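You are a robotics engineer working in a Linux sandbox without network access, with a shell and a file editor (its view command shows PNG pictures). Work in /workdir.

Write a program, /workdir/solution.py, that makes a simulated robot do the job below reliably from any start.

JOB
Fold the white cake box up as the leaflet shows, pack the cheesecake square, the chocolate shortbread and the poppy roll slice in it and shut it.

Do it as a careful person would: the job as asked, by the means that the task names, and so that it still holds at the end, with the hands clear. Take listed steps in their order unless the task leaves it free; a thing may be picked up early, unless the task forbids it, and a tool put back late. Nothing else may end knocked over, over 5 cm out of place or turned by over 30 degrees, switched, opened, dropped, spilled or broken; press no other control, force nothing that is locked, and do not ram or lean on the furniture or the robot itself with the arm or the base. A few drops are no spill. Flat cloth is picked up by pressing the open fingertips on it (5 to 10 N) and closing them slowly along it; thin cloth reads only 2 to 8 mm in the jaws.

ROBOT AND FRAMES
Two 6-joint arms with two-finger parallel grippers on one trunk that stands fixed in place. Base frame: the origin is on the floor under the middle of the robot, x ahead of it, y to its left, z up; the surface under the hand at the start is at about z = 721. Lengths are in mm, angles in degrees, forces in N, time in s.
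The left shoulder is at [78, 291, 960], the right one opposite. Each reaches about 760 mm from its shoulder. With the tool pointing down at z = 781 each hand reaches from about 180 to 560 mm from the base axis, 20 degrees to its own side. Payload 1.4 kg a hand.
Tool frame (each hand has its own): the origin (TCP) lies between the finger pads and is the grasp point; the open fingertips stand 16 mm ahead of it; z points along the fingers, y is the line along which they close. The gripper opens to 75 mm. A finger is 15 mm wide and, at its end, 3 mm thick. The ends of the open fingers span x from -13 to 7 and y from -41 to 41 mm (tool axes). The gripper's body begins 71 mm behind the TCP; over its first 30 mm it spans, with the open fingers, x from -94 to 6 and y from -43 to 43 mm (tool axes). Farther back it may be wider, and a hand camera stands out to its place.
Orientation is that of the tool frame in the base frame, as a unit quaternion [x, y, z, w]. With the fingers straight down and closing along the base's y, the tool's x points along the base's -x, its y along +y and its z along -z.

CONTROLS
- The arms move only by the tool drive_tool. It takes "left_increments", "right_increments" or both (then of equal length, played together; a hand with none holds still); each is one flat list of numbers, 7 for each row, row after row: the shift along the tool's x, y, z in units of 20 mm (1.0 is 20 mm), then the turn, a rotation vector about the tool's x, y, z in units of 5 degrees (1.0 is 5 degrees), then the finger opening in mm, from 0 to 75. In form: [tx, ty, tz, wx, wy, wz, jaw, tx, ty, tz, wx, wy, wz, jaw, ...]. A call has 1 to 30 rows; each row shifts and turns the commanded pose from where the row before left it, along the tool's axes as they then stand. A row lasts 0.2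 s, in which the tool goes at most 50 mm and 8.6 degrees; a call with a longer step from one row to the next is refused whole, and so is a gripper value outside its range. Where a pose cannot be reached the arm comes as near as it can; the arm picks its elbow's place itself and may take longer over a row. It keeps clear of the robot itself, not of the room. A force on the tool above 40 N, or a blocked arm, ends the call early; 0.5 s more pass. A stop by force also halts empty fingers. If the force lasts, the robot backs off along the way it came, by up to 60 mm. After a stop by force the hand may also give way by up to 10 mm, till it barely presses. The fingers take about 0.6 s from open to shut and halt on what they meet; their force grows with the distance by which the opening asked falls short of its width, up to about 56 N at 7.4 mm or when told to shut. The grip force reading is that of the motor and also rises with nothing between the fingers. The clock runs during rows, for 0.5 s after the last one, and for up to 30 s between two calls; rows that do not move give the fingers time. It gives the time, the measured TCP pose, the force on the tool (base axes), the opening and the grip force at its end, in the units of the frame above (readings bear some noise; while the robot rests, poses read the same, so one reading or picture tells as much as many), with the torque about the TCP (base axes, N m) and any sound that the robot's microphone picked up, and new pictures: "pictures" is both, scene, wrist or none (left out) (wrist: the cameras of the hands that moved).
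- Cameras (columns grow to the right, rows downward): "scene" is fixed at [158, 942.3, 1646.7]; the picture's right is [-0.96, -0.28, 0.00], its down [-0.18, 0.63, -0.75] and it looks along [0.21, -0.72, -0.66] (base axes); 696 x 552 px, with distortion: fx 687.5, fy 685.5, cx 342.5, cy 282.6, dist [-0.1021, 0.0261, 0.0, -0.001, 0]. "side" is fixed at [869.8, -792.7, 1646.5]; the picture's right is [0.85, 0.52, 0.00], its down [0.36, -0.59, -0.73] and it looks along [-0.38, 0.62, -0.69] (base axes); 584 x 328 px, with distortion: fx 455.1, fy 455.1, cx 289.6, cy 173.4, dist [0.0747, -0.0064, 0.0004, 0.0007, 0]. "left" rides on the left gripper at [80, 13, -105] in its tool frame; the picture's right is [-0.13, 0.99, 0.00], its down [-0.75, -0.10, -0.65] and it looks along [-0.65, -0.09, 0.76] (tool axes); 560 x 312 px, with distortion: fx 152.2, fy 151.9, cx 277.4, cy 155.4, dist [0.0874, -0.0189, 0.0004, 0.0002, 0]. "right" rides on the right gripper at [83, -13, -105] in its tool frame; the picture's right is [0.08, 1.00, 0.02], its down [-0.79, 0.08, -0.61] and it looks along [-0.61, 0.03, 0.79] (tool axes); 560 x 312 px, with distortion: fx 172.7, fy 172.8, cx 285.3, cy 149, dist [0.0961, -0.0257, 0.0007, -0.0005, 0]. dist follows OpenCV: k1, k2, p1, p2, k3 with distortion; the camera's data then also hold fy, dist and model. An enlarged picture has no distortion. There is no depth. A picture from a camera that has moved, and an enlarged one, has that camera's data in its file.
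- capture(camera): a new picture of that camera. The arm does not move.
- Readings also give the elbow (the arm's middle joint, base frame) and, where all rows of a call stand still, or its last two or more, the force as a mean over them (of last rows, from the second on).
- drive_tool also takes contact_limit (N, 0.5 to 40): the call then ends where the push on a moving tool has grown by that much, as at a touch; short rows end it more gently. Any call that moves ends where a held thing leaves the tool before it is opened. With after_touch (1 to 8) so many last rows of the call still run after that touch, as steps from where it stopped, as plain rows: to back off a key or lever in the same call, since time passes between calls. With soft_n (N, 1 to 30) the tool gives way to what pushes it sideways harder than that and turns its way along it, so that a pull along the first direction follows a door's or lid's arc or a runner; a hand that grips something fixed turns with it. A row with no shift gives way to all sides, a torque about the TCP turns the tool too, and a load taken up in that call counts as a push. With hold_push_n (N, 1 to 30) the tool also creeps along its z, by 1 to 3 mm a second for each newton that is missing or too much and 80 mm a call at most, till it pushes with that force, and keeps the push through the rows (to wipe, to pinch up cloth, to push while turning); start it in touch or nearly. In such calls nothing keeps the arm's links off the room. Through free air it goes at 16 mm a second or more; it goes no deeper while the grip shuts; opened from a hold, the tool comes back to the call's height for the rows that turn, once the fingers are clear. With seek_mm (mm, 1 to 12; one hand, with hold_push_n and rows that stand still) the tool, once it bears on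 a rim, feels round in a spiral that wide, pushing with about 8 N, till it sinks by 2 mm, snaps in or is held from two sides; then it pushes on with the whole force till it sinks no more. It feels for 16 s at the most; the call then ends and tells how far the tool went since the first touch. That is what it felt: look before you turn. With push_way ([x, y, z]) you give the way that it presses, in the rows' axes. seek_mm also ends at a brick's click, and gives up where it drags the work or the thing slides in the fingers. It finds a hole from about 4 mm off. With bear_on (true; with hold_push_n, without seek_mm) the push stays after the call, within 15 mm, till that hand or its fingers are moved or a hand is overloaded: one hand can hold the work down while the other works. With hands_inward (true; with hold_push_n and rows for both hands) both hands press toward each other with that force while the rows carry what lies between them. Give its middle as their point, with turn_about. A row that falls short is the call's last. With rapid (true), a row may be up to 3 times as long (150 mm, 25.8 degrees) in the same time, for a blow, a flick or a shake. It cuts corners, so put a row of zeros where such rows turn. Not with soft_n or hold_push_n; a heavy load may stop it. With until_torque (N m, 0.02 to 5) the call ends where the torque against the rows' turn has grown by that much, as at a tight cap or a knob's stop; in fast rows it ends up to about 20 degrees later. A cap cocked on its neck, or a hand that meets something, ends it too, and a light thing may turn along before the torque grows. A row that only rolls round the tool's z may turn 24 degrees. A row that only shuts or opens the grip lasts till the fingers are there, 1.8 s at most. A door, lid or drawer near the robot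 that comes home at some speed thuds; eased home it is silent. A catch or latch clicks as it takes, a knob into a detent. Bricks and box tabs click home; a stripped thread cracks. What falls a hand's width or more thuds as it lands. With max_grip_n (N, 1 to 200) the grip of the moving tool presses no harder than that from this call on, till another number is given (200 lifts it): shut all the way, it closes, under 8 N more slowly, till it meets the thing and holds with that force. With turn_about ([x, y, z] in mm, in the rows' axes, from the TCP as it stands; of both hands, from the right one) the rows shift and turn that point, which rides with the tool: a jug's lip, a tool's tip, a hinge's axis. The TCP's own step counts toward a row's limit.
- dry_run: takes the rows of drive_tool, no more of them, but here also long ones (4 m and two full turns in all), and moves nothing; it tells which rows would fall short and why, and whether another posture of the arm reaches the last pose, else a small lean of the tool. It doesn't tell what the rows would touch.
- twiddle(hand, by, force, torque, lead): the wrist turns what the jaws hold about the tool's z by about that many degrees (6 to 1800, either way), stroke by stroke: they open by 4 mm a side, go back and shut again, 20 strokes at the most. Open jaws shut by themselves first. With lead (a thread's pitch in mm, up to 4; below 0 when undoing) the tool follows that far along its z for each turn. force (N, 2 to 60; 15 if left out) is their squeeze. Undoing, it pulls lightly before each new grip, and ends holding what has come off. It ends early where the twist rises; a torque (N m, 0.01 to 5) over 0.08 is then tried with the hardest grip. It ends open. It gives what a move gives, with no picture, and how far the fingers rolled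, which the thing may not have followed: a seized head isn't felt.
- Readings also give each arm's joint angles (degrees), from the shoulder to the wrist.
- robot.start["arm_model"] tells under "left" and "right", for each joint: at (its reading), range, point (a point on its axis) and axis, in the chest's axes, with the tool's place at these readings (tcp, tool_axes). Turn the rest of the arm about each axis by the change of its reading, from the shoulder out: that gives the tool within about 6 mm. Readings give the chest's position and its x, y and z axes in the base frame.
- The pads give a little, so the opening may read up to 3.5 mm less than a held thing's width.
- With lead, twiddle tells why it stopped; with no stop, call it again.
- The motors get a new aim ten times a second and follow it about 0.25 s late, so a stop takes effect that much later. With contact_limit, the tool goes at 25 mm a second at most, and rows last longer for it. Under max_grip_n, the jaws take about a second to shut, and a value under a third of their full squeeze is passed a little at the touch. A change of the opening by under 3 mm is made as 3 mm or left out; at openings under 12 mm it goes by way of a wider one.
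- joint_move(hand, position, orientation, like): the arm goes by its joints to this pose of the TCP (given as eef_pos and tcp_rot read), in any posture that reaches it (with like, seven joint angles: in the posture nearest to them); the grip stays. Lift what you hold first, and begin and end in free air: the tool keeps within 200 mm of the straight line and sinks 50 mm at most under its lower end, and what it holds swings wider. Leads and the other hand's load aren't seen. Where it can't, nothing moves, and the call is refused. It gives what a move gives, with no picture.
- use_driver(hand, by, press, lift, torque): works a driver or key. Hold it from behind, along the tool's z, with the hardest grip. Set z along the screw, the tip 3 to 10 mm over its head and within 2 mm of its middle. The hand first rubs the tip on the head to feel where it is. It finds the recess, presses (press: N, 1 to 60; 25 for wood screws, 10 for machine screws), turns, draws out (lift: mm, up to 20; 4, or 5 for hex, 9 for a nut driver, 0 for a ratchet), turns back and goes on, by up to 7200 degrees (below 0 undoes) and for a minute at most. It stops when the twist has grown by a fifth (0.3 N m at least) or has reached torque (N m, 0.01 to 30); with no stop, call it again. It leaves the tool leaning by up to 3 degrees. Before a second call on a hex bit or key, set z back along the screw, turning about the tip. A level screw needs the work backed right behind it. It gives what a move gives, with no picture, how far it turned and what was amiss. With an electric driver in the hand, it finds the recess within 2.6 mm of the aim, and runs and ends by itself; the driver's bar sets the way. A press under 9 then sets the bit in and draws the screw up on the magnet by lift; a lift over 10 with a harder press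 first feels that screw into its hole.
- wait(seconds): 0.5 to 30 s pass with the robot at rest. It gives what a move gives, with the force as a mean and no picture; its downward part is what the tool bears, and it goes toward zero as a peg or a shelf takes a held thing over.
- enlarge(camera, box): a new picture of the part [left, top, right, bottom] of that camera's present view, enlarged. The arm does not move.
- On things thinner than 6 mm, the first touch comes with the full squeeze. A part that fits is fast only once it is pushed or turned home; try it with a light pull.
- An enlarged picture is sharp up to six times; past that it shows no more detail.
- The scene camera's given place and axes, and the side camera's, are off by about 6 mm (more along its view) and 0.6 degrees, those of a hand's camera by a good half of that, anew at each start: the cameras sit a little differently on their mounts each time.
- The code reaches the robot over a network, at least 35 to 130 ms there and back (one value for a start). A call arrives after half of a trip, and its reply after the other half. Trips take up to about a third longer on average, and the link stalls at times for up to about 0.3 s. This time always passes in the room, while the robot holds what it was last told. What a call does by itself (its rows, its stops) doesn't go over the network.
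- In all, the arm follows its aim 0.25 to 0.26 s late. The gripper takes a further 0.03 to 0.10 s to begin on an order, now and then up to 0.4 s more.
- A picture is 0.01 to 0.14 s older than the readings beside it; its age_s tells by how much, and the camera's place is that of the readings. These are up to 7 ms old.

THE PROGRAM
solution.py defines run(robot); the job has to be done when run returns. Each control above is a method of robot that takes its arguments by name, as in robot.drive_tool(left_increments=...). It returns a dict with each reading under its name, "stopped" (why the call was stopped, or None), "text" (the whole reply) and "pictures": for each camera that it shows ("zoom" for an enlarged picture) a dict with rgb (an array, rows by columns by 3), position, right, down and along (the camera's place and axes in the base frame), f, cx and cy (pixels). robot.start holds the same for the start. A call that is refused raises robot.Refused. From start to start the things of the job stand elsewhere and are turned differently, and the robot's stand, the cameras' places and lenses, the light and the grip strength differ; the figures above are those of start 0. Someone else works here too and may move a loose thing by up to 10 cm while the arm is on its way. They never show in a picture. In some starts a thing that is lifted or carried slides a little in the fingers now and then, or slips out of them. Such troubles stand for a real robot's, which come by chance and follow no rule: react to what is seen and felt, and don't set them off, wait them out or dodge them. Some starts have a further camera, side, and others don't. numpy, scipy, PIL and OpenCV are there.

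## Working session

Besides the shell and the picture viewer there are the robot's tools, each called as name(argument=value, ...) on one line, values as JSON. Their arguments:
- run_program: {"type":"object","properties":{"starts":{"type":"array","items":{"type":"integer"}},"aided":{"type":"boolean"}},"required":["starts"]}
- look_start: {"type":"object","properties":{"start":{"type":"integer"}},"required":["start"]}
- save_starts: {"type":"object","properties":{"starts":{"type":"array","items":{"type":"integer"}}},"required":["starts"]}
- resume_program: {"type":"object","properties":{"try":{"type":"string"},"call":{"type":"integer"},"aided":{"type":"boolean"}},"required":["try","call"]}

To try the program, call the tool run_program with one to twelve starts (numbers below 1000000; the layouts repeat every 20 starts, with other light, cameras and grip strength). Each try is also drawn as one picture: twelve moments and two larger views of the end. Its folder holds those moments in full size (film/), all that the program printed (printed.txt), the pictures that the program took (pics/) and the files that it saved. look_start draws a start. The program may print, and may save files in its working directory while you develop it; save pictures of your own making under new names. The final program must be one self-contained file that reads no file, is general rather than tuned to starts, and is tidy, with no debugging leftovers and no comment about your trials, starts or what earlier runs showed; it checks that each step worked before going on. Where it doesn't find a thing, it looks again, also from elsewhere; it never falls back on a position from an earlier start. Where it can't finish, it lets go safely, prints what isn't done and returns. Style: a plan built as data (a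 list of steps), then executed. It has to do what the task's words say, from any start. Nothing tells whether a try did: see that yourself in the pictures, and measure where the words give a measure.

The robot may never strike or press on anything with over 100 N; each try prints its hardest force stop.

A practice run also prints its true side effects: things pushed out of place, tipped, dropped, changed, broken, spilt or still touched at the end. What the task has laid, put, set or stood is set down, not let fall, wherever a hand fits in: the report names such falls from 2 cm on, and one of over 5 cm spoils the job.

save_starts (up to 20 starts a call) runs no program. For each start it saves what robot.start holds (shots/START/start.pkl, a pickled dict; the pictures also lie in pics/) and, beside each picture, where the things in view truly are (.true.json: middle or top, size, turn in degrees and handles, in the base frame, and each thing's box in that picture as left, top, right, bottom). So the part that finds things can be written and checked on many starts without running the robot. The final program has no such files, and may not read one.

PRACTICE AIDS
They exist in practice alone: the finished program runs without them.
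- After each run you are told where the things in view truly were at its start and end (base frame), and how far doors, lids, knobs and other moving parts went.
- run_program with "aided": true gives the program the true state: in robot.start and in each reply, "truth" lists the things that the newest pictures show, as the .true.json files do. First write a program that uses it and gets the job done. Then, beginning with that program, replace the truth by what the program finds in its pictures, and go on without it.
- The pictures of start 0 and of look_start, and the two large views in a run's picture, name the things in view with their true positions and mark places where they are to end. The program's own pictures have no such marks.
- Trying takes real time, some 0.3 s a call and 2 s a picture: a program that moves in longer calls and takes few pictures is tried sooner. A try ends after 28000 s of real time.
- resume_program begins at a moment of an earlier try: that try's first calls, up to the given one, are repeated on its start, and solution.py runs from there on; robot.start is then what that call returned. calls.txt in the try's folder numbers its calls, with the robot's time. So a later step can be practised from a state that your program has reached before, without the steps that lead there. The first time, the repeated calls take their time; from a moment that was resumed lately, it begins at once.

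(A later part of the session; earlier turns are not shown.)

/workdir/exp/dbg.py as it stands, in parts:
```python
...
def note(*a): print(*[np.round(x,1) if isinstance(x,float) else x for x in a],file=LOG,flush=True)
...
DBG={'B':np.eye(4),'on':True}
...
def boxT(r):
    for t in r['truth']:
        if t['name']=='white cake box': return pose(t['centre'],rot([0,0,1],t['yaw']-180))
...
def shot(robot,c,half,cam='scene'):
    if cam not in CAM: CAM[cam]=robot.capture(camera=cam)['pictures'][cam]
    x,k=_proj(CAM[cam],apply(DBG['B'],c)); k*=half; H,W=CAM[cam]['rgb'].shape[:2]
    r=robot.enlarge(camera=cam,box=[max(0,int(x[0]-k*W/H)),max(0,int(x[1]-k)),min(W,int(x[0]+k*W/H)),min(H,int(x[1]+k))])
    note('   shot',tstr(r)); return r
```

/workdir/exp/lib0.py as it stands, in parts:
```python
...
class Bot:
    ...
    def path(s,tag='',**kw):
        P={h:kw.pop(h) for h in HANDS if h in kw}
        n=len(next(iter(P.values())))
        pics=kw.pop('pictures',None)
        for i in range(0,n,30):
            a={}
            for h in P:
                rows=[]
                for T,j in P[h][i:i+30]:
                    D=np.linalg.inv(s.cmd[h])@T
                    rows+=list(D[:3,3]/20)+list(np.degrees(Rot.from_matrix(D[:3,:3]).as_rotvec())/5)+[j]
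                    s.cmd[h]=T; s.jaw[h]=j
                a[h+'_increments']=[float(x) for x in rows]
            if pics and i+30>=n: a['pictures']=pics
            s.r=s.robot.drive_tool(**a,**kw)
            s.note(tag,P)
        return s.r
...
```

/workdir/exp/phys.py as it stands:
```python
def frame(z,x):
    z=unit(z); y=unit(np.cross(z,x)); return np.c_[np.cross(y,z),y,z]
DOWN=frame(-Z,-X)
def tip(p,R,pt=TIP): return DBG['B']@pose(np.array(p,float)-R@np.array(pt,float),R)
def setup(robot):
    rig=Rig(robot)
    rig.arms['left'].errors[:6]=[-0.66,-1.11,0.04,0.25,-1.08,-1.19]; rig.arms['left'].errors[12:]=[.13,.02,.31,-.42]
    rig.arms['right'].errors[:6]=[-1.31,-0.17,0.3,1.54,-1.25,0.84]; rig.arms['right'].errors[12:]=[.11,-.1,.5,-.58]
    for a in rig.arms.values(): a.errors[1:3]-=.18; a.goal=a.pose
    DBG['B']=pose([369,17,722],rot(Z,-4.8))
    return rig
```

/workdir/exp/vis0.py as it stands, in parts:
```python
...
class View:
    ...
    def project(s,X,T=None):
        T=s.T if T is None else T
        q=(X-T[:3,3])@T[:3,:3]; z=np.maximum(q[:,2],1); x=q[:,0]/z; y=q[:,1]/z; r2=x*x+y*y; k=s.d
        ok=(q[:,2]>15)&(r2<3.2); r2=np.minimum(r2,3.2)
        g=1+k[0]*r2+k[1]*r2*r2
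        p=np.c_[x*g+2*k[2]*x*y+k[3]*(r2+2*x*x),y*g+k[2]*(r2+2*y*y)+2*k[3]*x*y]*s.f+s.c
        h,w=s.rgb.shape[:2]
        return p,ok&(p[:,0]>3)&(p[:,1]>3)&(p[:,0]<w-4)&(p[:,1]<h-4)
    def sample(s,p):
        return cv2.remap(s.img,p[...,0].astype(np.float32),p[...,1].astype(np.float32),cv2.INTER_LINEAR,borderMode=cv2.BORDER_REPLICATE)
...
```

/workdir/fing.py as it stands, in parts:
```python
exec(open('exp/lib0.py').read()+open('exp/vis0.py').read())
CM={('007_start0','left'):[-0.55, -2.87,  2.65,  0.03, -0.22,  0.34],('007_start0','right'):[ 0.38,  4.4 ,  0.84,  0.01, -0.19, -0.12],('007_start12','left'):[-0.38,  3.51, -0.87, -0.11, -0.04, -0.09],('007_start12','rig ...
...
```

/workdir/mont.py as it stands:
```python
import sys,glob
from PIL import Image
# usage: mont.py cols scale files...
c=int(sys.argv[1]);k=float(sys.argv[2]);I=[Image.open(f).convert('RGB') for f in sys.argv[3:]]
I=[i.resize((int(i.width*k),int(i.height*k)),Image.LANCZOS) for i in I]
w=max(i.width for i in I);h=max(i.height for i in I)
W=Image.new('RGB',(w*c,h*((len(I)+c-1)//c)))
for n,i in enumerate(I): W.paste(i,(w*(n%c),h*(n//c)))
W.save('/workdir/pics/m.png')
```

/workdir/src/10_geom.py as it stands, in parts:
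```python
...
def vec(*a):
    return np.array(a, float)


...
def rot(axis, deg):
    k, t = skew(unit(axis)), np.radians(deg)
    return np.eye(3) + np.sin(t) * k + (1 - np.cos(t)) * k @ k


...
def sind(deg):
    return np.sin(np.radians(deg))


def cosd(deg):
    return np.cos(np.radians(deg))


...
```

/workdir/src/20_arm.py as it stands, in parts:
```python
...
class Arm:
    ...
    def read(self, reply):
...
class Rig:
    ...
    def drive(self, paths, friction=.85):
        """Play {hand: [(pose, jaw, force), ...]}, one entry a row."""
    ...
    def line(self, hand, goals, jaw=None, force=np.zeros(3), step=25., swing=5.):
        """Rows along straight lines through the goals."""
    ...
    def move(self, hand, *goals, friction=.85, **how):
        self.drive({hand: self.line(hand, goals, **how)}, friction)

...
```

run_program(starts=[12], aided=true)

```text
start 12: the program ran to its end; ended at 36 s after 49 calls; force stops 0; side effects: cake box is still touched; picture: runs/009_start12/film.png
truly, at the start (base frame, mm): white cake box middle [369.0, 17.0, 722.0], turned 175.0 degrees; cheesecake square middle [599.0, 23.0, 734.0], turned -178.0 degrees; white cake box inside top [369.0, 16.0, 723.0], turned 175.0 degrees; chocolate shortbread middle [590.0, 114.0, 732.0], turned -84.0 degrees; poppy roll slice middle [575.0, -102.0, 732.0], turned -52.0 degrees; white cake box front wall middle [379.0, 132.0, 722.0], turned to -0.0 degrees (shut 90.0, open 0.0); white cake box wall top middle [381.0, 161.0, 722.0], turned to -0.0 degrees (shut 90.0, open 0.0); white cake box lid middle [350.0, -210.0, 722.0], turned to 0.0 degrees (shut 90.0, open 0.0); white cake box inner wall middle [384.0, 188.0, 722.0], turned to -0.0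 degrees (shut 90.0, open 0.0); white cake box back wall middle [359.0, -98.0, 722.0], turned to -0.0 degrees (shut 90.0, open 0.0); white cake box right front ear middle [268.0, 142.0, 722.0], turned to -0.0 degrees (shut 90.0, open 0.0); white cake box left lid wing middle [452.0, -222.0, 722.0], turned to 0.0 degrees (shut 90.0, open 0.0); white cake box right lid wing middle [247.0, -205.0, 722.0], turned to 0.0 degrees (shut 90.0, open 0.0); white cake box left front ear middle [490.0, 124.0, 722.0], turned to -0.0 degrees (shut 90.0, open 0.0); white cake box left back ear middle [471.0, -107.0, 722.0], turned to 0.0 degrees (shut 90.0, open 0.0); white cake box right back ear middle [248.0, -88.0, 722.0], turned to 0.0 degrees (shut 90.0, open 0.0)
truly, at the end (base frame, mm): white cake box middle [369.0, 16.0, 722.0], turned 175.0 degrees; cheesecake square middle [599.0, 23.0, 734.0], turned -178.0 degrees; white cake box inside top [369.0, 15.0, 723.0], turned 175.0 degrees; chocolate shortbread middle [590.0, 114.0, 732.0], turned -84.0 degrees; poppy roll slice middle [575.0, -102.0, 732.0], turned -52.0 degrees; white cake box inner wall middle [384.0, 187.0, 722.0], turned to 0.0 degrees (shut 90.0, open 0.0); white cake box back wall middle [359.0, -99.0, 722.0], turned to 0.0 degrees (shut 90.0, open 0.0); white cake box wall top middle [381.0, 159.0, 722.0], turned to 0.0 degrees (shut 90.0, open 0.0); white cake box front wall middle [379.0, 131.0, 722.0], turned to 0.3 degrees (shut 90.0, open 0.0); white cake box left side middle [480.0, 6.0, 722.0], turned to 0.0 degrees (shut 90.0, open 0.0); white cake box right side middle [257.0, 26.0, 722.0], turned to 0.0 degrees (shut 90.0, open 0.0); white cake box left back ear middle [470.0, -108.0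, 722.0], turned to 0.0 degrees (shut 90.0, open 0.0); white cake box right back ear middle [247.0, -89.0, 722.0], turned to 0.0 degrees (shut 90.0, open 0.0); white cake box left front ear middle [490.0, 122.0, 722.0], turned to 0.0 degrees (shut 90.0, open 0.0); white cake box right front ear middle [267.0, 142.0, 722.0], turned to 0.0 degrees (shut 90.0, open 0.0); white cake box lid middle [349.0, -211.0, 722.0], turned to -0.0 degrees (shut 90.0, open 0.0)
truly, parts that move: white cake box front wall turns from 90 (shut) to 0 (open) degrees: -0 at the start, -0 to 0.3 on the way, 0.3 at the end; white cake box wall top turns from 90 (shut) to 0 (open) degrees: -0 at the start, -0 to -0 on the way, 0 at the end; white cake box lid turns from 90 (shut) to 0 (open) degrees: 0 at the start, 0 to 0 on the way, -0 at the end; white cake box inner wall turns from 90 (shut) to 0 (open) degrees: -0 at the start, -0 to -0 on the way, 0 at the end; white cake box back wall turns from 90 (shut) to 0 (open) degrees: -0 at the start, -0 to -0 on the way, 0 at the end; white cake box right front ear turns from 90 (shut) to 0 (open) degrees: -0 at the start, -0 to -0 on the way, 0 at the end; white cake box left lid wing turns from 90 (shut) to 0 (open) degrees: 0 at the start, 0 to 0 on the way, -0 at the end; white cake box right lid wing turns from 90 (shut) to 0 (open) degrees: 0 at the start, 0 to 0 on the way, 0 at the end
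```

```bash
cd /workdir; cat $(./last)log.txt; python3 mont.py 5 0.5 $(ls $(./last)pics/*zoom.png)
```

```text
  t3 r:[0.6 -45.6 20.6] e[0.6 -0.6 0.6] F[-6.3 -5.9 2.0] w75 box[369,17,722] y-5 t0  
  t4 r:[-0.7 -46.8 0.3] e[-0.7 -1.8 0.3] F[-2.0 -1.7 1.1] w75 box[369,17,722] y-5 t0  
  t6 r:[-0.6 -46.8 -4.6] e[-0.6 -1.8 -4.6] F[2.3 0.4 13.4] w75 box[369,17,722] y-5 t0  
lean 20
  t8 l:[-0.3 196.0 18.0] e[-0.3 -1.6 -0.5] F[-1.6 -0.9 1.8] w20 box[369,17,722] y-5 t0  
  t9 l:[0.8 196.3 2.4] e[0.8 -1.3 1.0] F[0.1 -0.7 2.9] w20 box[369,17,722] y-5 t0  
  t10 l:[0.9 196.7 1.9] e[0.9 -0.9 0.5] F[0.4 -0.6 3.0] w20 box[369,17,722] y-5 t0  
  t11 l:[0.9 194.1 2.3] e[0.9 7.5 0.9] F[2.6 4.8 3.6] w20 box[369,17,722] y-5 t0  
  t12 l:[1.2 193.2 2.4] e[1.2 6.6 1.0] F[0.7 7.3 4.5] w21 box[369,17,722] y-5 t0  
  t12 l:[1.6 184.5 3.6] e[1.6 -2.1 2.2] F[-3.4 7.2 7.2] w21 box[369,17,722] y-5 t0  
   shot box[369,17,722] y-5 t0 
  t13 l:[1.6 184.5 3.8] e[1.6 -2.1 2.4] F[-0.2 6.6 4.0] w21 box[369,17,722] y-5 t0  
  t14 l:[0.6 172.5 12.7] e[0.6 -13.1 1.3] F[2.0 1.0 -2.6] w20 box[369,17,722] y-5 t0  
  t16 l:[-0.7 173.2 19.6] e[-0.7 -10.4 0.1] F[1.7 0.0 -2.7] w20 box[369,17,722] y-5 t0  
   shot box[369,17,722] y-5 t0 
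  t16 l:[-1.7 201.6 27.5] e[-1.7 -4.0 -0.9] F[-1.1 -0.3 -2.5] w20 box[369,17,722] y-5 t0  
   shot box[369,17,722] y-5 t0 
lean 35
  t18 l:[-1.0 198.4 22.0] e[-1.0 -0.4 1.2] F[-2.2 -1.1 1.4] w20 box[369,17,722] y-5 t0  
  t19 l:[1.4 198.2 5.3] e[1.4 -0.6 1.6] F[2.7 1.5 -0.2] w20 box[369,17,722] y-5 t0  
  t20 l:[1.4 198.5 4.8] e[1.4 -0.3 1.1] F[-1.6 -1.0 3.0] w20 box[369,17,722] y-5 t0  
  t21 l:[1.2 191.3 5.5] e[1.2 3.5 1.8] F[4.1 3.9 1.7] w20 box[369,17,722] y-5 t0  
  t22 l:[1.5 187.2 5.9] e[1.5 -0.6 2.2] F[2.4 5.3 0.1] w20 box[369,16,722] y-5 t0  
  t22 l:[1.6 186.7 6.0] e[1.6 -1.1 2.2] F[-0.1 6.0 1.9] w21 box[369,16,722] y-5 t0  
   shot box[369,16,722] y-5 t0 
  t23 l:[2.5 186.7 6.5] e[2.5 -1.1 2.8] F[6.5 6.4 -0.6] w21 box[369,16,722] y-5 t0  
  t24 l:[-1.9 177.0 16.6] e[-1.9 -9.8 2.9] F[3.8 1.0 -3.1] w20 box[369,16,722] y-5 t0  
  t26 l:[-2.8 176.6 23.0] e[-2.8 -8.2 1.2] F[-0.4 0.8 -2.1] w20 box[369,16,722] y-5 t0  
   shot box[369,16,722] y-5 t0 
  t26 l:[-2.6 202.2 30.9] e[-2.6 -4.7 0.2] F[0.8 -0.9 -4.1] w20 box[369,16,722] y-5 t0  
   shot box[369,16,722] y-5 t0 
lean 50
  t28 l:[-0.5 198.6 24.2] e[-0.5 -2.0 1.5] F[-5.5 -2.6 2.1] w20 box[369,16,722] y-5 t0  
  t29 l:[1.5 199.7 7.2] e[1.5 -0.9 1.5] F[-5.5 -3.7 3.6] w20 box[369,16,722] y-5 t0  
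  t30 l:[1.7 199.8 6.8] e[1.7 -0.8 1.1] F[-3.4 -1.7 4.5] w20 box[369,16,722] y-5 t0  
  t31 l:[3.4 195.0 7.4] e[3.4 5.4 1.7] F[3.1 6.0 1.8] w20 box[369,16,722] y-5 t0  
  t31 l:[3.9 189.0 9.1] e[3.9 -0.6 3.4] F[3.7 4.8 0.5] w20 box[369,16,722] y-5 t0  
  t32 l:[3.6 188.5 9.3] e[3.6 -1.1 3.6] F[1.9 6.8 1.4] w20 box[369,16,722] y-5 t0  
   shot box[369,16,722] y-5 t0 
  t33 l:[3.6 188.3 9.6] e[3.6 -1.3 3.9] F[2.4 6.1 0.0] w20 box[369,16,722] y-5 t0  
  t34 l:[-2.6 178.4 17.9] e[-2.6 -10.2 2.3] F[4.0 1.5 -2.7] w20 box[369,16,722] y-5 t0  
  t35 l:[-2.0 178.3 25.9] e[-2.0 -8.2 2.2] F[2.2 1.0 -3.2] w20 box[369,16,722] y-5 t0  
   shot box[369,16,722] y-5 t0 
  t36 l:[-1.0 204.3 31.8] e[-1.0 -4.3 -0.9] F[0.9 -0.6 -1.4] w20 box[369,16,722] y-5 t0  
   shot box[369,16,722] y-5 t0 
```

View /workdir/pics/m.png

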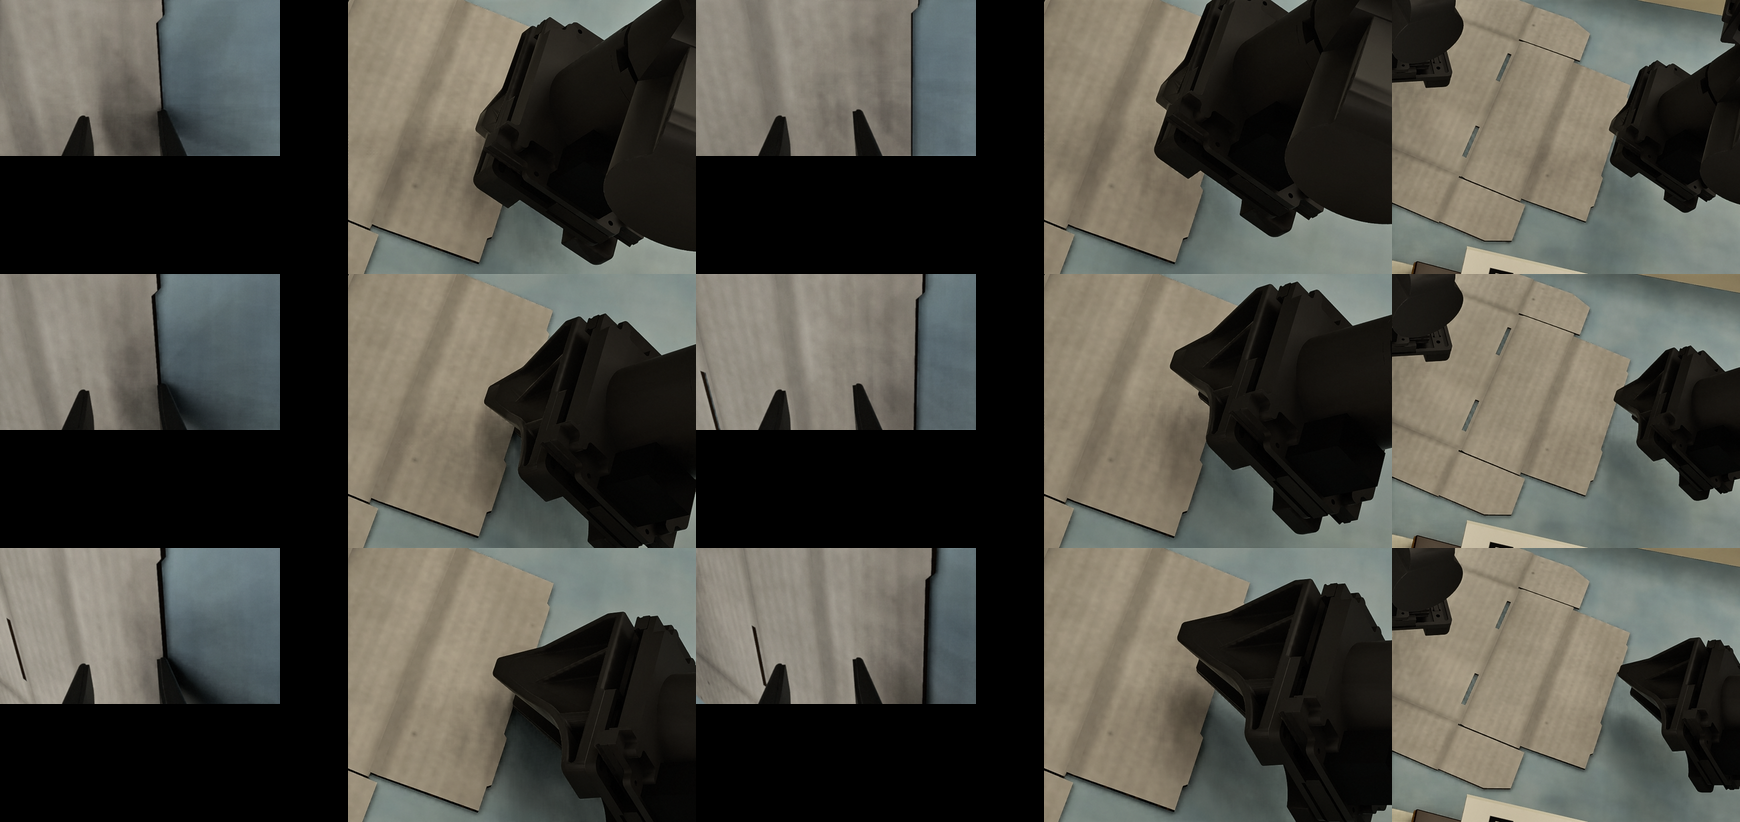

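```bash
cd /workdir; cat > exp/e5.py <<'E'
def run(robot):
    rig=setup(robot); DBG['on']=False
    Rr=rot(Z,30)@DOWN; L=rig.arms['left']
    rig.move('right',tip([0,-45,20],Rr),jaw=75)
    rig.move('right',tip([0,-45,0],Rr),step=8)
    rig.move('right',tip([0,-45,0],Rr),force=-18*Z)
    for kind,lean,roll,F,dz in (('pad',0,0,6,3),('pad',6,0,6,3),('pad',6,0,10,3),('pad',6,0,6,10),('pad',6,0,3,1),('pad',12,0,6,3),('pad',6,-20,6,3),('pad',6,12,6,3),('out',15,0,6,3),('edge',8,0,6,3),('edge',20,0,6,3)):
        note(kind,lean,roll,F,dz)
        Rl=rot(X,-lean)@rot(Y,roll)@DOWN; e=(0,20,16); u=0; jaw=40
        if kind=='out': jaw=0; e=(0,-2,16)
        if kind=='edge': jaw=0; e=(6,0,16); Rl=rot(X,-lean)@rot(Z,85)@DOWN
        if lean==0: Rl=rot(X,-2.5)@DOWN; jaw=70; e=(0,35,16)
        DBG['B']=boxT(rig.reply)
        rig.move('left',tip([u,203,15],Rl,e),jaw=jaw)
        rig.move('left',tip([u,203,-2],Rl,e),step=6,force=-1*Z)
        DBG['on']=True
        rig.move('left',tip([u,196,-2],Rl,e),force=vec(0,-F,-1.5),step=2)
        robot.enlarge(camera='left',box=[250,105,344,157])
        zs=np.arange(-2,20,dz)
        rig.drive({'left':[(tip([u,196-z*z/150,z],Rl,e),jaw,vec(0,-F,0)) for z in zs]})
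        DBG['on']=False
        shot(robot,[0,150,0],120)
        rig.move('left',tip([u,225,25],Rl,e))
        shot(robot,[0,150,0],120)
        # flatten
        rig.move('left',tip([u,225,60],DOWN),tip([u,170,60],DOWN),tip([u,170,0],DOWN),jaw=0)
        rig.move('left',tip([u,170,0],DOWN),force=-3*Z);rig.move('left',tip([u,170,40],DOWN))
E
cat src/10_geom.py src/20_arm.py exp/dbg.py exp/phys.py exp/e5.py > solution.py
```

```text
(no output)
```

run_program(starts=[12], aided=true)

```text
start 12: the program ran to its end; ended at 146 s after 125 calls; force stops 0; side effects: cake box is still touched; picture: runs/010_start12/film.png
truly, at the start (base frame, mm): white cake box middle [369.0, 17.0, 722.0], turned 175.0 degrees; cheesecake square middle [599.0, 23.0, 734.0], turned -178.0 degrees; white cake box inside top [369.0, 16.0, 723.0], turned 175.0 degrees; chocolate shortbread middle [590.0, 114.0, 732.0], turned -84.0 degrees; poppy roll slice middle [575.0, -102.0, 732.0], turned -52.0 degrees; white cake box front wall middle [379.0, 132.0, 722.0], turned to -0.0 degrees (shut 90.0, open 0.0); white cake box wall top middle [381.0, 161.0, 722.0], turned to -0.0 degrees (shut 90.0, open 0.0); white cake box lid middle [350.0, -210.0, 722.0], turned to 0.0 degrees (shut 90.0, open 0.0); white cake box inner wall middle [384.0, 188.0, 722.0], turned to -0.0 degrees (shut 90.0, open 0.0); white cake box back wall middle [359.0, -98.0, 722.0], turned to -0.0 degrees (shut 90.0, open 0.0); white cake box right front ear middle [268.0, 142.0, 722.0], turned to -0.0 degrees (shut 90.0, open 0.0); white cake box left lid wing middle [452.0, -222.0, 722.0], turned to 0.0 degrees (shut 90.0, open 0.0); white cake box right lid wing middle [247.0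, -205.0, 722.0], turned to 0.0 degrees (shut 90.0, open 0.0); white cake box left front ear middle [490.0, 124.0, 722.0], turned to -0.0 degrees (shut 90.0, open 0.0); white cake box left back ear middle [471.0, -107.0, 722.0], turned to 0.0 degrees (shut 90.0, open 0.0); white cake box right back ear middle [248.0, -88.0, 722.0], turned to 0.0 degrees (shut 90.0, open 0.0)
truly, at the end (base frame, mm): white cake box middle [367.0, 7.0, 722.0], turned 174.0 degrees; cheesecake square middle [599.0, 23.0, 734.0], turned -178.0 degrees; white cake box inside top [367.0, 6.0, 723.0], turned 174.0 degrees; chocolate shortbread middle [590.0, 114.0, 732.0], turned -84.0 degrees; poppy roll slice middle [575.0, -102.0, 732.0], turned -52.0 degrees; white cake box inner wall middle [385.0, 178.0, 722.0], turned to 0.1 degrees (shut 90.0, open 0.0); white cake box wall top middle [382.0, 151.0, 722.0], turned to -0.1 degrees (shut 90.0, open 0.0); white cake box back wall middle [355.0, -108.0, 722.0], turned to 0.0 degrees (shut 90.0, open 0.0); white cake box front wall middle [379.0, 122.0, 722.0], turned to 0.0 degrees (shut 90.0, open 0.0); white cake box left side middle [479.0, -4.0, 722.0], turned to 0.1 degrees (shut 90.0, open 0.0); white cake box right side middle [256.0, 19.0, 722.0], turned to 0.1 degrees (shut 90.0, open 0.0); white cake box left back ear middle [467.0, -119.0, 722.0], turned to 0.0 degrees (shut 90.0, open 0.0); white cake box right front ear middle [268.0, 135.0, 722.0], turned to 0.1 degrees (shut 90.0, open 0.0); white cake box left front ear middle [491.0, 112.0, 722.0], turned to 0.2 degrees (shut 90.0, open 0.0); white cake box right back ear middle [244.0, -96.0, 722.0], turned to 0.0 degrees (shut 90.0, open 0.0); white cake box lid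 middle [344.0, -219.0, 722.0], turned to -0.0 degrees (shut 90.0, open 0.0)
truly, parts that move: white cake box front wall turns from 90 (shut) to 0 (open) degrees: -0 at the start, -0 to 4.1 on the way, 0 at the end; white cake box wall top turns from 90 (shut) to 0 (open) degrees: -0 at the start, -0.1 to 10.7 on the way, -0.1 at the end; white cake box lid turns from 90 (shut) to 0 (open) degrees: 0 at the start, 0 to 0 on the way, -0 at the end; white cake box inner wall turns from 90 (shut) to 0 (open) degrees: -0 at the start, -0 to 10.7 on the way, 0.1 at the end; white cake box back wall turns from 90 (shut) to 0 (open) degrees: -0 at the start, -0 to -0 on the way, 0 at the end; white cake box right front ear turns from 90 (shut) to 0 (open) degrees: -0 at the start, -0 to 0.1 on the way, 0.1 at the end; white cake box left lid wing turns from 90 (shut) to 0 (open) degrees: 0 at the start, 0 to 0 on the way, -0 at the end; white cake box right lid wing turns from 90 (shut) to 0 (open) degrees: 0 at the start, 0 to 0 on the way, 0 at the end
```

```bash
cd /workdir; cat $(./last)log.txt | sed 's/ l:\[[^]]*\]//; s/shot box.*t0/shot/' | tr '\n' ' ' | sed 's/ \(pad\|out\|edge\)/\n\1/g'; python3 mont.py 4 0.7 $(ls $(./last)pics/*zoom.png | sed -n '1~3p')
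```

```text
pad 0 0 6 3   t11 e[1.6 -0.7 1.0] F[-2.3 7.2 2.5] w70 box[369,17,722] y-5 t0     t13 e[1.9 -0.4 -1.5] F[0.4 7.0 -1.9] w70 box[369,17,722] y-5 t0 iw=5 wt=6 fw=4      shot iw=5 wt=6 fw=4     shot iw=0 
pad 6 0 6 3   t22 e[0.2 -1.3 0.8] F[1.5 6.9 0.4] w41 box[369,17,722] y-5 t0     t24 e[0.2 -1.0 -2.2] F[1.2 5.7 -2.3] w40 box[369,17,722] y-5 t0 iw=6 wt=6 fw=3      shot iw=6 wt=6 fw=3     shot iw=0 
pad 6 0 10 3   t33 e[3.7 -10.8 2.5] F[-1.9 7.6 0.8] w41 box[368,8,722] y-6 t0     t35 e[4.1 -11.7 0.9] F[1.0 7.6 -0.9] w41 box[368,8,722] y-6 t0 iw=11 wt=11      shot iw=11 wt=11     shot 
pad 6 0 6 10   t44 e[-0.9 -1.3 0.5] F[-4.3 8.1 3.9] w41 box[368,8,722] y-6 t0     t45 e[-0.7 -0.7 -2.4] F[0.0 5.5 -3.0] w40 box[368,8,722] y-6 t0 iw=5 wt=6 fw=3      shot iw=5 wt=6 fw=3     shot iw=1 wt=0 
pad 6 0 3 1   t54 e[1.8 -0.3 0.4] F[-4.2 5.0 1.2] w40 box[368,8,722] y-6 t0     t59 e[0.9 -9.8 -0.4] F[4.1 -0.9 -2.4] w40 box[368,8,722] y-6 t0 iw=1 wt=1      shot iw=1 wt=1     shot iw=1 wt=1 
pad 12 0 6 3   t68 e[-1.4 -1.4 1.2] F[-1.1 8.0 4.2] w40 box[368,8,722] y-6 t0     t70 e[0.7 -21.7 4.8] F[0.1 1.8 -1.6] w40 box[368,8,722] y-6 t0      shot     shot 
pad 6 -20 6 3   t80 e[3.9 -19.2 7.5] F[-3.7 1.0 3.3] w40 box[368,7,722] y-6 t0     t82 e[10.0 -25.6 6.5] F[0.2 0.4 -2.5] w40 box[368,7,722] y-6 t0      shot     shot 
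pad 6 12 6 3   t92 e[5.1 -0.9 1.2] F[-2.4 7.5 2.1] w40 box[368,7,722] y-6 t0     t94 e[4.7 -1.0 -1.2] F[2.3 7.1 -0.9] w41 box[368,7,722] y-6 t0 iw=7 wt=7 fw=2      shot iw=7 wt=7 fw=2     shot iw=0 
out 15 0 6 3   t104 e[-1.4 -3.9 2.6] F[2.3 6.3 5.8] w0 box[368,7,722] y-6 t0     t106 e[1.5 -24.6 4.1] F[-1.2 0.6 -2.7] w0 box[368,7,722] y-6 t0      shot     shot 
edge 8 0 6 3   t118 e[0.3 -20.7 8.0] F[0.9 1.8 0.2] w0 box[367,7,722] y-6 t0     t120 e[1.0 -22.8 7.4] F[0.6 0.3 -2.2] w0 box[367,7,722] y-6 t0      shot     shot 
edge 20 0 6 3   t136 e[-0.8 -17.8 9.2] F[2.8 -0.2 -1.2] w0 box[367,7,722] y-6 t0     t138 e[-1.6 -20.4 8.1] F[2.6 0.5 -2.6] w0 box[367,7,722] y-6 t0      shot     shot  
```

View /workdir/pics/m.png

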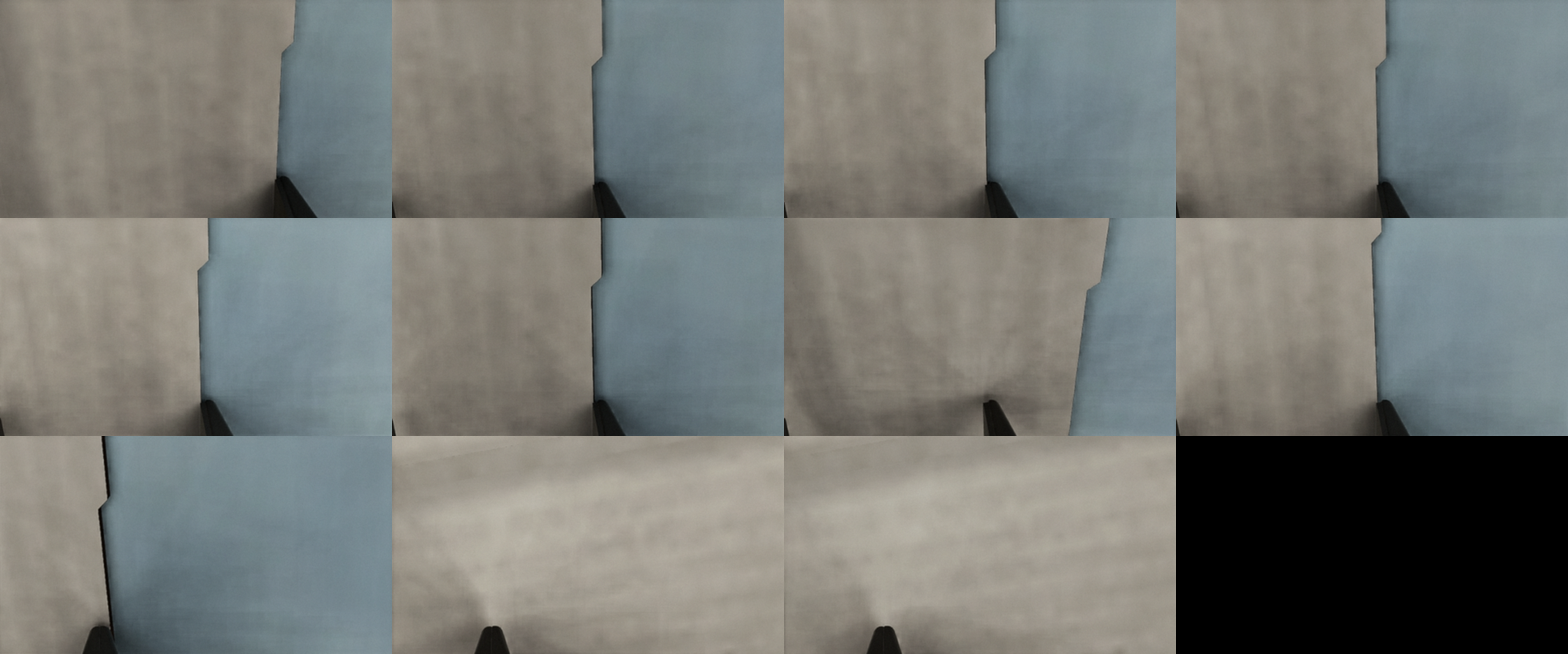

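```bash
cd /workdir
cat > exp/e6.py <<'E'
def run(robot):
    rig=setup(robot); L=rig.arms['left']; DBG['on']=False
    Rr=rot(Z,30)@DOWN
    rig.move('right',tip([0,-75,20],Rr),jaw=75)
    rig.move('right',tip([0,-75,0],Rr),step=8)
    rig.move('right',tip([0,-75,0],Rr),force=-5*Z)
    rig.move('right',tip([-70,-75,0],Rr),force=vec(-2.5,0,-5),step=8)
    rig.move('right',tip([-70,-75,30],Rr))
    r=shot(robot,[0,0,0],200); DBG['B']=boxT(r)
    Rr=rot(Z,90)@DOWN; Rl=rot(Y,3)@rot(Z,-90)@DOWN; e=(0,10,16); v=0
    rig.move('left',tip([146,v+50,150],Rl,e),tip([146,v,15],Rl,e),jaw=20)
    rig.move('right',tip([-60,-20,20],Rr),jaw=20)
    rig.move('right',tip([-60,-20,0],Rr),step=8)
    rig.move('right',tip([-60,-20,0],Rr),force=-20*Z)
    DBG['on']=True
    rig.move('left',tip([146,v,-2],Rl,e),force=-1*Z,step=6)
    rig.move('left',tip([138,v,-2],Rl,e),force=vec(-6,0,-1.5),step=2)
    rig.drive({'left':[(tip([86+52*cosd(a),v,52*sind(a)-2],rot(Y,a*.7)@Rl,e),20,-6*vec(cosd(a),0,sind(a))) for a in range(0,31,5)]})
    shot(robot,[50,0,0],150);robot.capture(camera='left')
    rig.drive({'left':[(tip([86+52*cosd(a),v,52*sind(a)-2],rot(Y,21)@Rl,e),20,-f*vec(cosd(a),0,sind(a))) for a,f in ((40,5),(50,4),(60,3))]})
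    shot(robot,[50,0,0],150);robot.capture(camera='left')
    for top in (60,75,90,105,120,135,150,165):
        note('to',top)
        if top>60:
            a0=[t['now'] for t in r['truth'] if t['name'].endswith('left side')][0]
            if a0<8: break
            rig.move('left',tip([155,v,2],Rl,e),tip([131,v,2],Rl,e),jaw=75)
            rig.drive({'left':[(tip([86+42*cosd(a),v,42*sind(a)],Rl,(0,0,16)),0,np.zeros(3)) for a in range(15,top+1,15)]})
            shot(robot,[50,0,0],150)
        rig.move('left',tip([90,v,60],Rl,e) if top>100 else L.goal,tip([155,v,50],Rl,e))
        r=shot(robot,[50,0,0],150)
E
cat src/10_geom.py src/20_arm.py exp/dbg.py exp/phys.py exp/e6.py | sed 's/tip(\[155,v,2\],Rl,e),tip(\[131,v,2\],Rl,e),jaw=75/tip([155,v,2],Rl),tip([137,v,1],Rl),jaw=0/' > solution.py
```

```text
(no output)
```

run_program(starts=[12], aided=true)

```text
start 12: the program ran to its end; ended at 24 s after 21 calls; force stops 0; side effects: cake box is still touched; picture: runs/011_start12/film.png
truly, at the start (base frame, mm): white cake box middle [369.0, 17.0, 722.0], turned 175.0 degrees; cheesecake square middle [599.0, 23.0, 734.0], turned -178.0 degrees; white cake box inside top [369.0, 16.0, 723.0], turned 175.0 degrees; chocolate shortbread middle [590.0, 114.0, 732.0], turned -84.0 degrees; poppy roll slice middle [575.0, -102.0, 732.0], turned -52.0 degrees; white cake box front wall middle [379.0, 132.0, 722.0], turned to -0.0 degrees (shut 90.0, open 0.0); white cake box wall top middle [381.0, 161.0, 722.0], turned to -0.0 degrees (shut 90.0, open 0.0); white cake box lid middle [350.0, -210.0, 722.0], turned to 0.0 degrees (shut 90.0, open 0.0); white cake box inner wall middle [384.0, 188.0, 722.0], turned to -0.0 degrees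 (shut 90.0, open 0.0); white cake box back wall middle [359.0, -98.0, 722.0], turned to -0.0 degrees (shut 90.0, open 0.0); white cake box right front ear middle [268.0, 142.0, 722.0], turned to -0.0 degrees (shut 90.0, open 0.0); white cake box left lid wing middle [452.0, -222.0, 722.0], turned to 0.0 degrees (shut 90.0, open 0.0); white cake box right lid wing middle [247.0, -205.0, 722.0], turned to 0.0 degrees (shut 90.0, open 0.0); white cake box left front ear middle [490.0, 124.0, 722.0], turned to -0.0 degrees (shut 90.0, open 0.0); white cake box left back ear middle [471.0, -107.0, 722.0], turned to 0.0 degrees (shut 90.0, open 0.0); white cake box right back ear middle [248.0, -88.0, 722.0], turned to 0.0 degrees (shut 90.0, open 0.0)
truly, at the end (base frame, mm): white cake box middle [313.0, 21.0, 722.0], turned 176.0 degrees; cheesecake square middle [599.0, 23.0, 734.0], turned -178.0 degrees; white cake box inside top [313.0, 20.0, 723.0], turned 176.0 degrees; chocolate shortbread middle [590.0, 114.0, 732.0], turned -84.0 degrees; poppy roll slice middle [575.0, -102.0, 732.0], turned -52.0 degrees; white cake box right side middle [201.0, 28.0, 722.0], turned to 0.0 degrees (shut 90.0, open 0.0); white cake box back wall middle [306.0, -94.0, 722.0], turned to 0.0 degrees (shut 90.0, open 0.0); white cake box right back ear middle [195.0, -86.0, 722.0], turned to 0.0 degrees (shut 90.0, open 0.0); white cake box front wall middle [321.0, 137.0, 722.0], turned to 0.0 degrees (shut 90.0, open 0.0); white cake box right front ear middle [209.0, 145.0, 722.0], turned to -0.0 degrees (shut 90.0, open 0.0); white cake box left side middle [425.0, 14.0, 722.0], turned to 0.0 degrees (shut 90.0, open 0.0); white cake box wall top middle [322.0, 165.0,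 722.0], turned to 0.0 degrees (shut 90.0, open 0.0); white cake box left back ear middle [418.0, -100.0, 722.0], turned to 0.0 degrees (shut 90.0, open 0.0); white cake box inner wall middle [324.0, 193.0, 722.0], turned to 0.0 degrees (shut 90.0, open 0.0); white cake box left front ear middle [432.0, 131.0, 722.0], turned to 0.0 degrees (shut 90.0, open 0.0); white cake box lid middle [299.0, -206.0, 722.0], turned to -0.0 degrees (shut 90.0, open 0.0)
truly, parts that move: white cake box front wall turns from 90 (shut) to 0 (open) degrees: -0 at the start, -0 to -0 on the way, 0 at the end; white cake box wall top turns from 90 (shut) to 0 (open) degrees: -0 at the start, -0 to -0 on the way, 0 at the end; white cake box lid turns from 90 (shut) to 0 (open) degrees: 0 at the start, 0 to 0 on the way, -0 at the end; white cake box inner wall turns from 90 (shut) to 0 (open) degrees: -0 at the start, -0 to -0 on the way, 0 at the end; white cake box back wall turns from 90 (shut) to 0 (open) degrees: -0 at the start, -0 to -0 on the way, 0 at the end; white cake box right front ear turns from 90 (shut) to 0 (open) degrees: -0 at the start, -0 to -0 on the way, -0 at the end; white cake box left lid wing turns from 90 (shut) to 0 (open) degrees: 0 at the start, 0 to 0 on the way, 0 at the end; white cake box right lid wing turns from 90 (shut) to 0 (open) degrees: 0 at the start, 0 to 0 on the way, 0 at the end
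```

```bash
cd /workdir; cat $(./last)log.txt; python3 mont.py 4 0.6 $(ls $(./last)pics/*png | sed -n '7,14p')
```

```text
   shot box[313,22,722] y-4 t0 
  t10 l:[60.7 108.4 189.5] e[-75.3 108.4 174.0] F[-4.1 2.3 -1.5] w20 box[313,22,722] y-4 t0  {'left hand out of reach, approached as far as the arm can': 'row 3 (row 3: the arm would meet the other arm; short by 3.0 mm and 3.0 degrees)'}
  t17 l:[58.6 103.4 171.8] e[-77.4 103.4 173.3] F[0.6 0.9 2.9] w20 box[313,21,722] y-4 t0  
  t19 l:[44.1 57.2 170.0] e[-84.0 57.2 171.4] F[-4.1 3.1 -1.0] w20 box[313,21,722] y-4 t0  
out of reach left 35 [ 38.6  81.5  24.9  81.9  82.4 -56.2]
out of reach left 46 [ 38.   81.3  24.9  80.8  80.6 -57.2]
out of reach left 58 [ 37.5  81.   24.9  80.4  78.9 -58.2]
out of reach left 70 [ 37.   80.8  24.9  80.2  77.2 -59.2]
  t21 l:[50.3 58.6 180.3] e[-71.6 58.6 152.3] F[6.4 -4.0 1.3] w20 box[313,21,722] y-4 t0  
   shot box[313,21,722] y-4 t0 
out of reach left 76 [ 37.3  79.9  24.9  80.7  77.1 -59. ]
out of reach left 81 [ 37.7  79.2  24.9  81.3  77.  -58.6]
out of reach left 87 [ 38.1  78.6  24.9  82.2  76.8 -58.2]
  t22 l:[60.8 70.0 203.2] e[-42.1 70.0 156.1] F[-7.4 2.6 -2.3] w20 box[313,21,722] y-4 t0  
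   shot box[313,21,722] y-4 t0 
to 60
out of reach left 87 [ 38.1  78.6  24.9  82.2  76.8 -58.2]
out of reach left 74 [ 38.3  78.1  24.9  82.6  79.  -57.2]
out of reach left 61 [ 38.6  77.7  24.9  83.4  81.2 -56.4]
out of reach left 49 [ 38.9  77.3  24.9  85.   83.5 -55.7]
out of reach left 30 [ 39.5  91.    2.   88.   88.3 -54.5]
  t24 l:[62.0 115.7 195.2] e[-83.0 115.7 144.7] F[0.0 -0.3 2.4] w20 box[313,21,722] y-4 t0  
   shot box[313,21,722] y-4 t0 
to 75
```

View /workdir/pics/m.png

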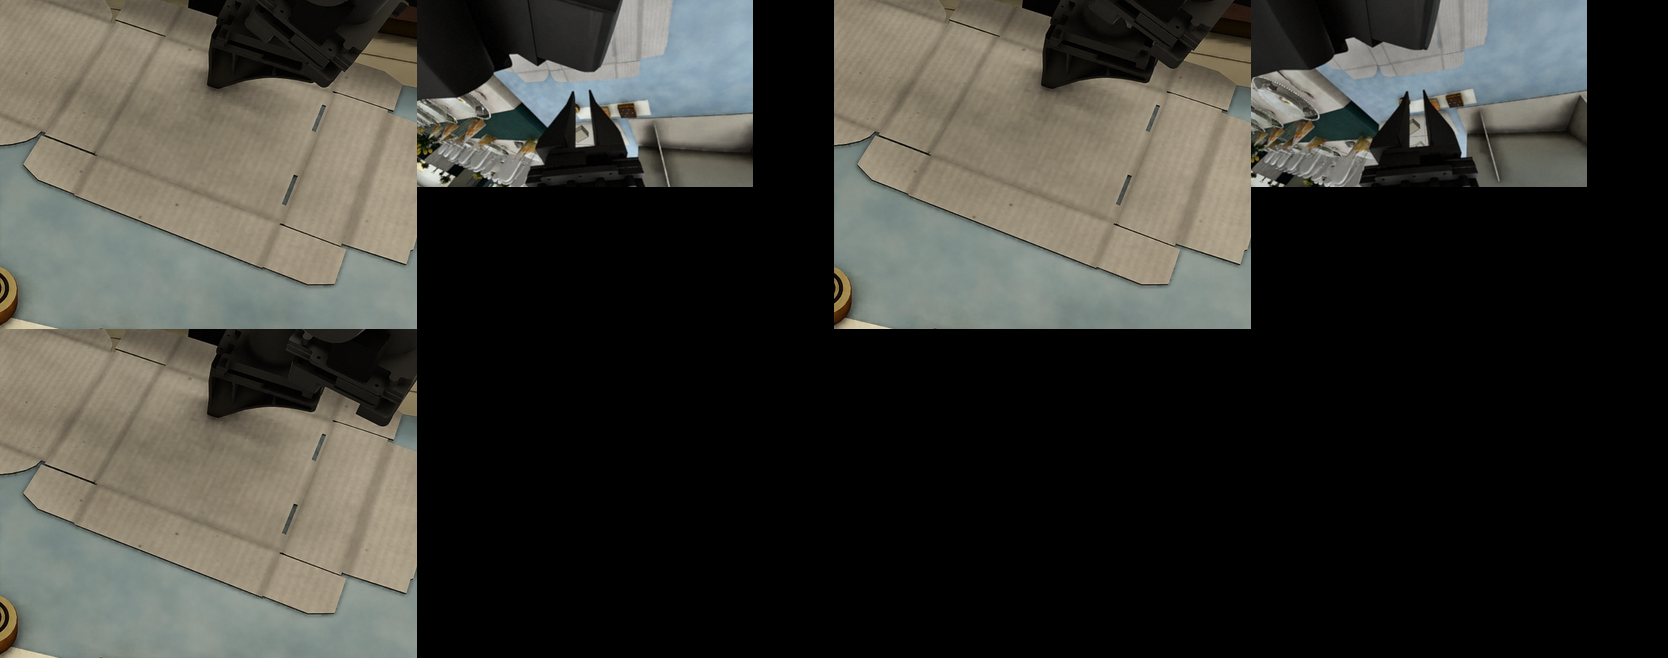

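```bash
cd /workdir; cat > topmap.py <<'E'
exec(open('exp/lib0.py').read()+open('exp/vis0.py').read())
import json
s=0.4; tiles=[]
for st in range(20):
    S=pickle.load(open(f'shots/{st}/start.pkl','rb'))
    import glob
    z=[t for f in glob.glob(f'shots/{st}/pics/*true.json') for t in json.load(open(f))['things'] if t['name']=='white cake box'][0]['centre'][2]
    W,H=int(1000*s),int(760*s)
    px,py=np.meshgrid(np.arange(W),np.arange(H)); Xw=np.c_[(780-py/s).ravel(),(520-px/s).ravel(),np.full(W*H,z)]
    out=np.zeros((H,W,3),np.float32)
    for c in ('right','left','side','scene'):
        V=View(S['pictures'][c]); p,ok=V.project(Xw); I=V.sample(p.reshape(H,W,2)); m=ok.reshape(H,W)&((I.mean(2)>60)|(out.sum(2)==0))
        if c in('side','scene'): out[m]=I[m]
    out=out.astype(np.uint8).copy(); P=lambda x,y:(int((520-y)*s),int((780-x)*s))
    for y in (300,-300): cv2.circle(out,P(60,y),int(495*s),(255,0,0),1)
    cv2.line(out,P(130,500),P(130,-500),(0,255,0),1); cv2.drawMarker(out,P(300,0),(255,0,0),0,8)
    cv2.putText(out,str(st),(5,20),0,.7,(255,255,0),2); tiles.append(out)
cv2.imwrite('pics/layouts.png',np.vstack([np.hstack(tiles[i:i+5]) for i in range(0,20,5)])[...,::-1])
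E
python3 topmap.py
```

```text
(no output)
```

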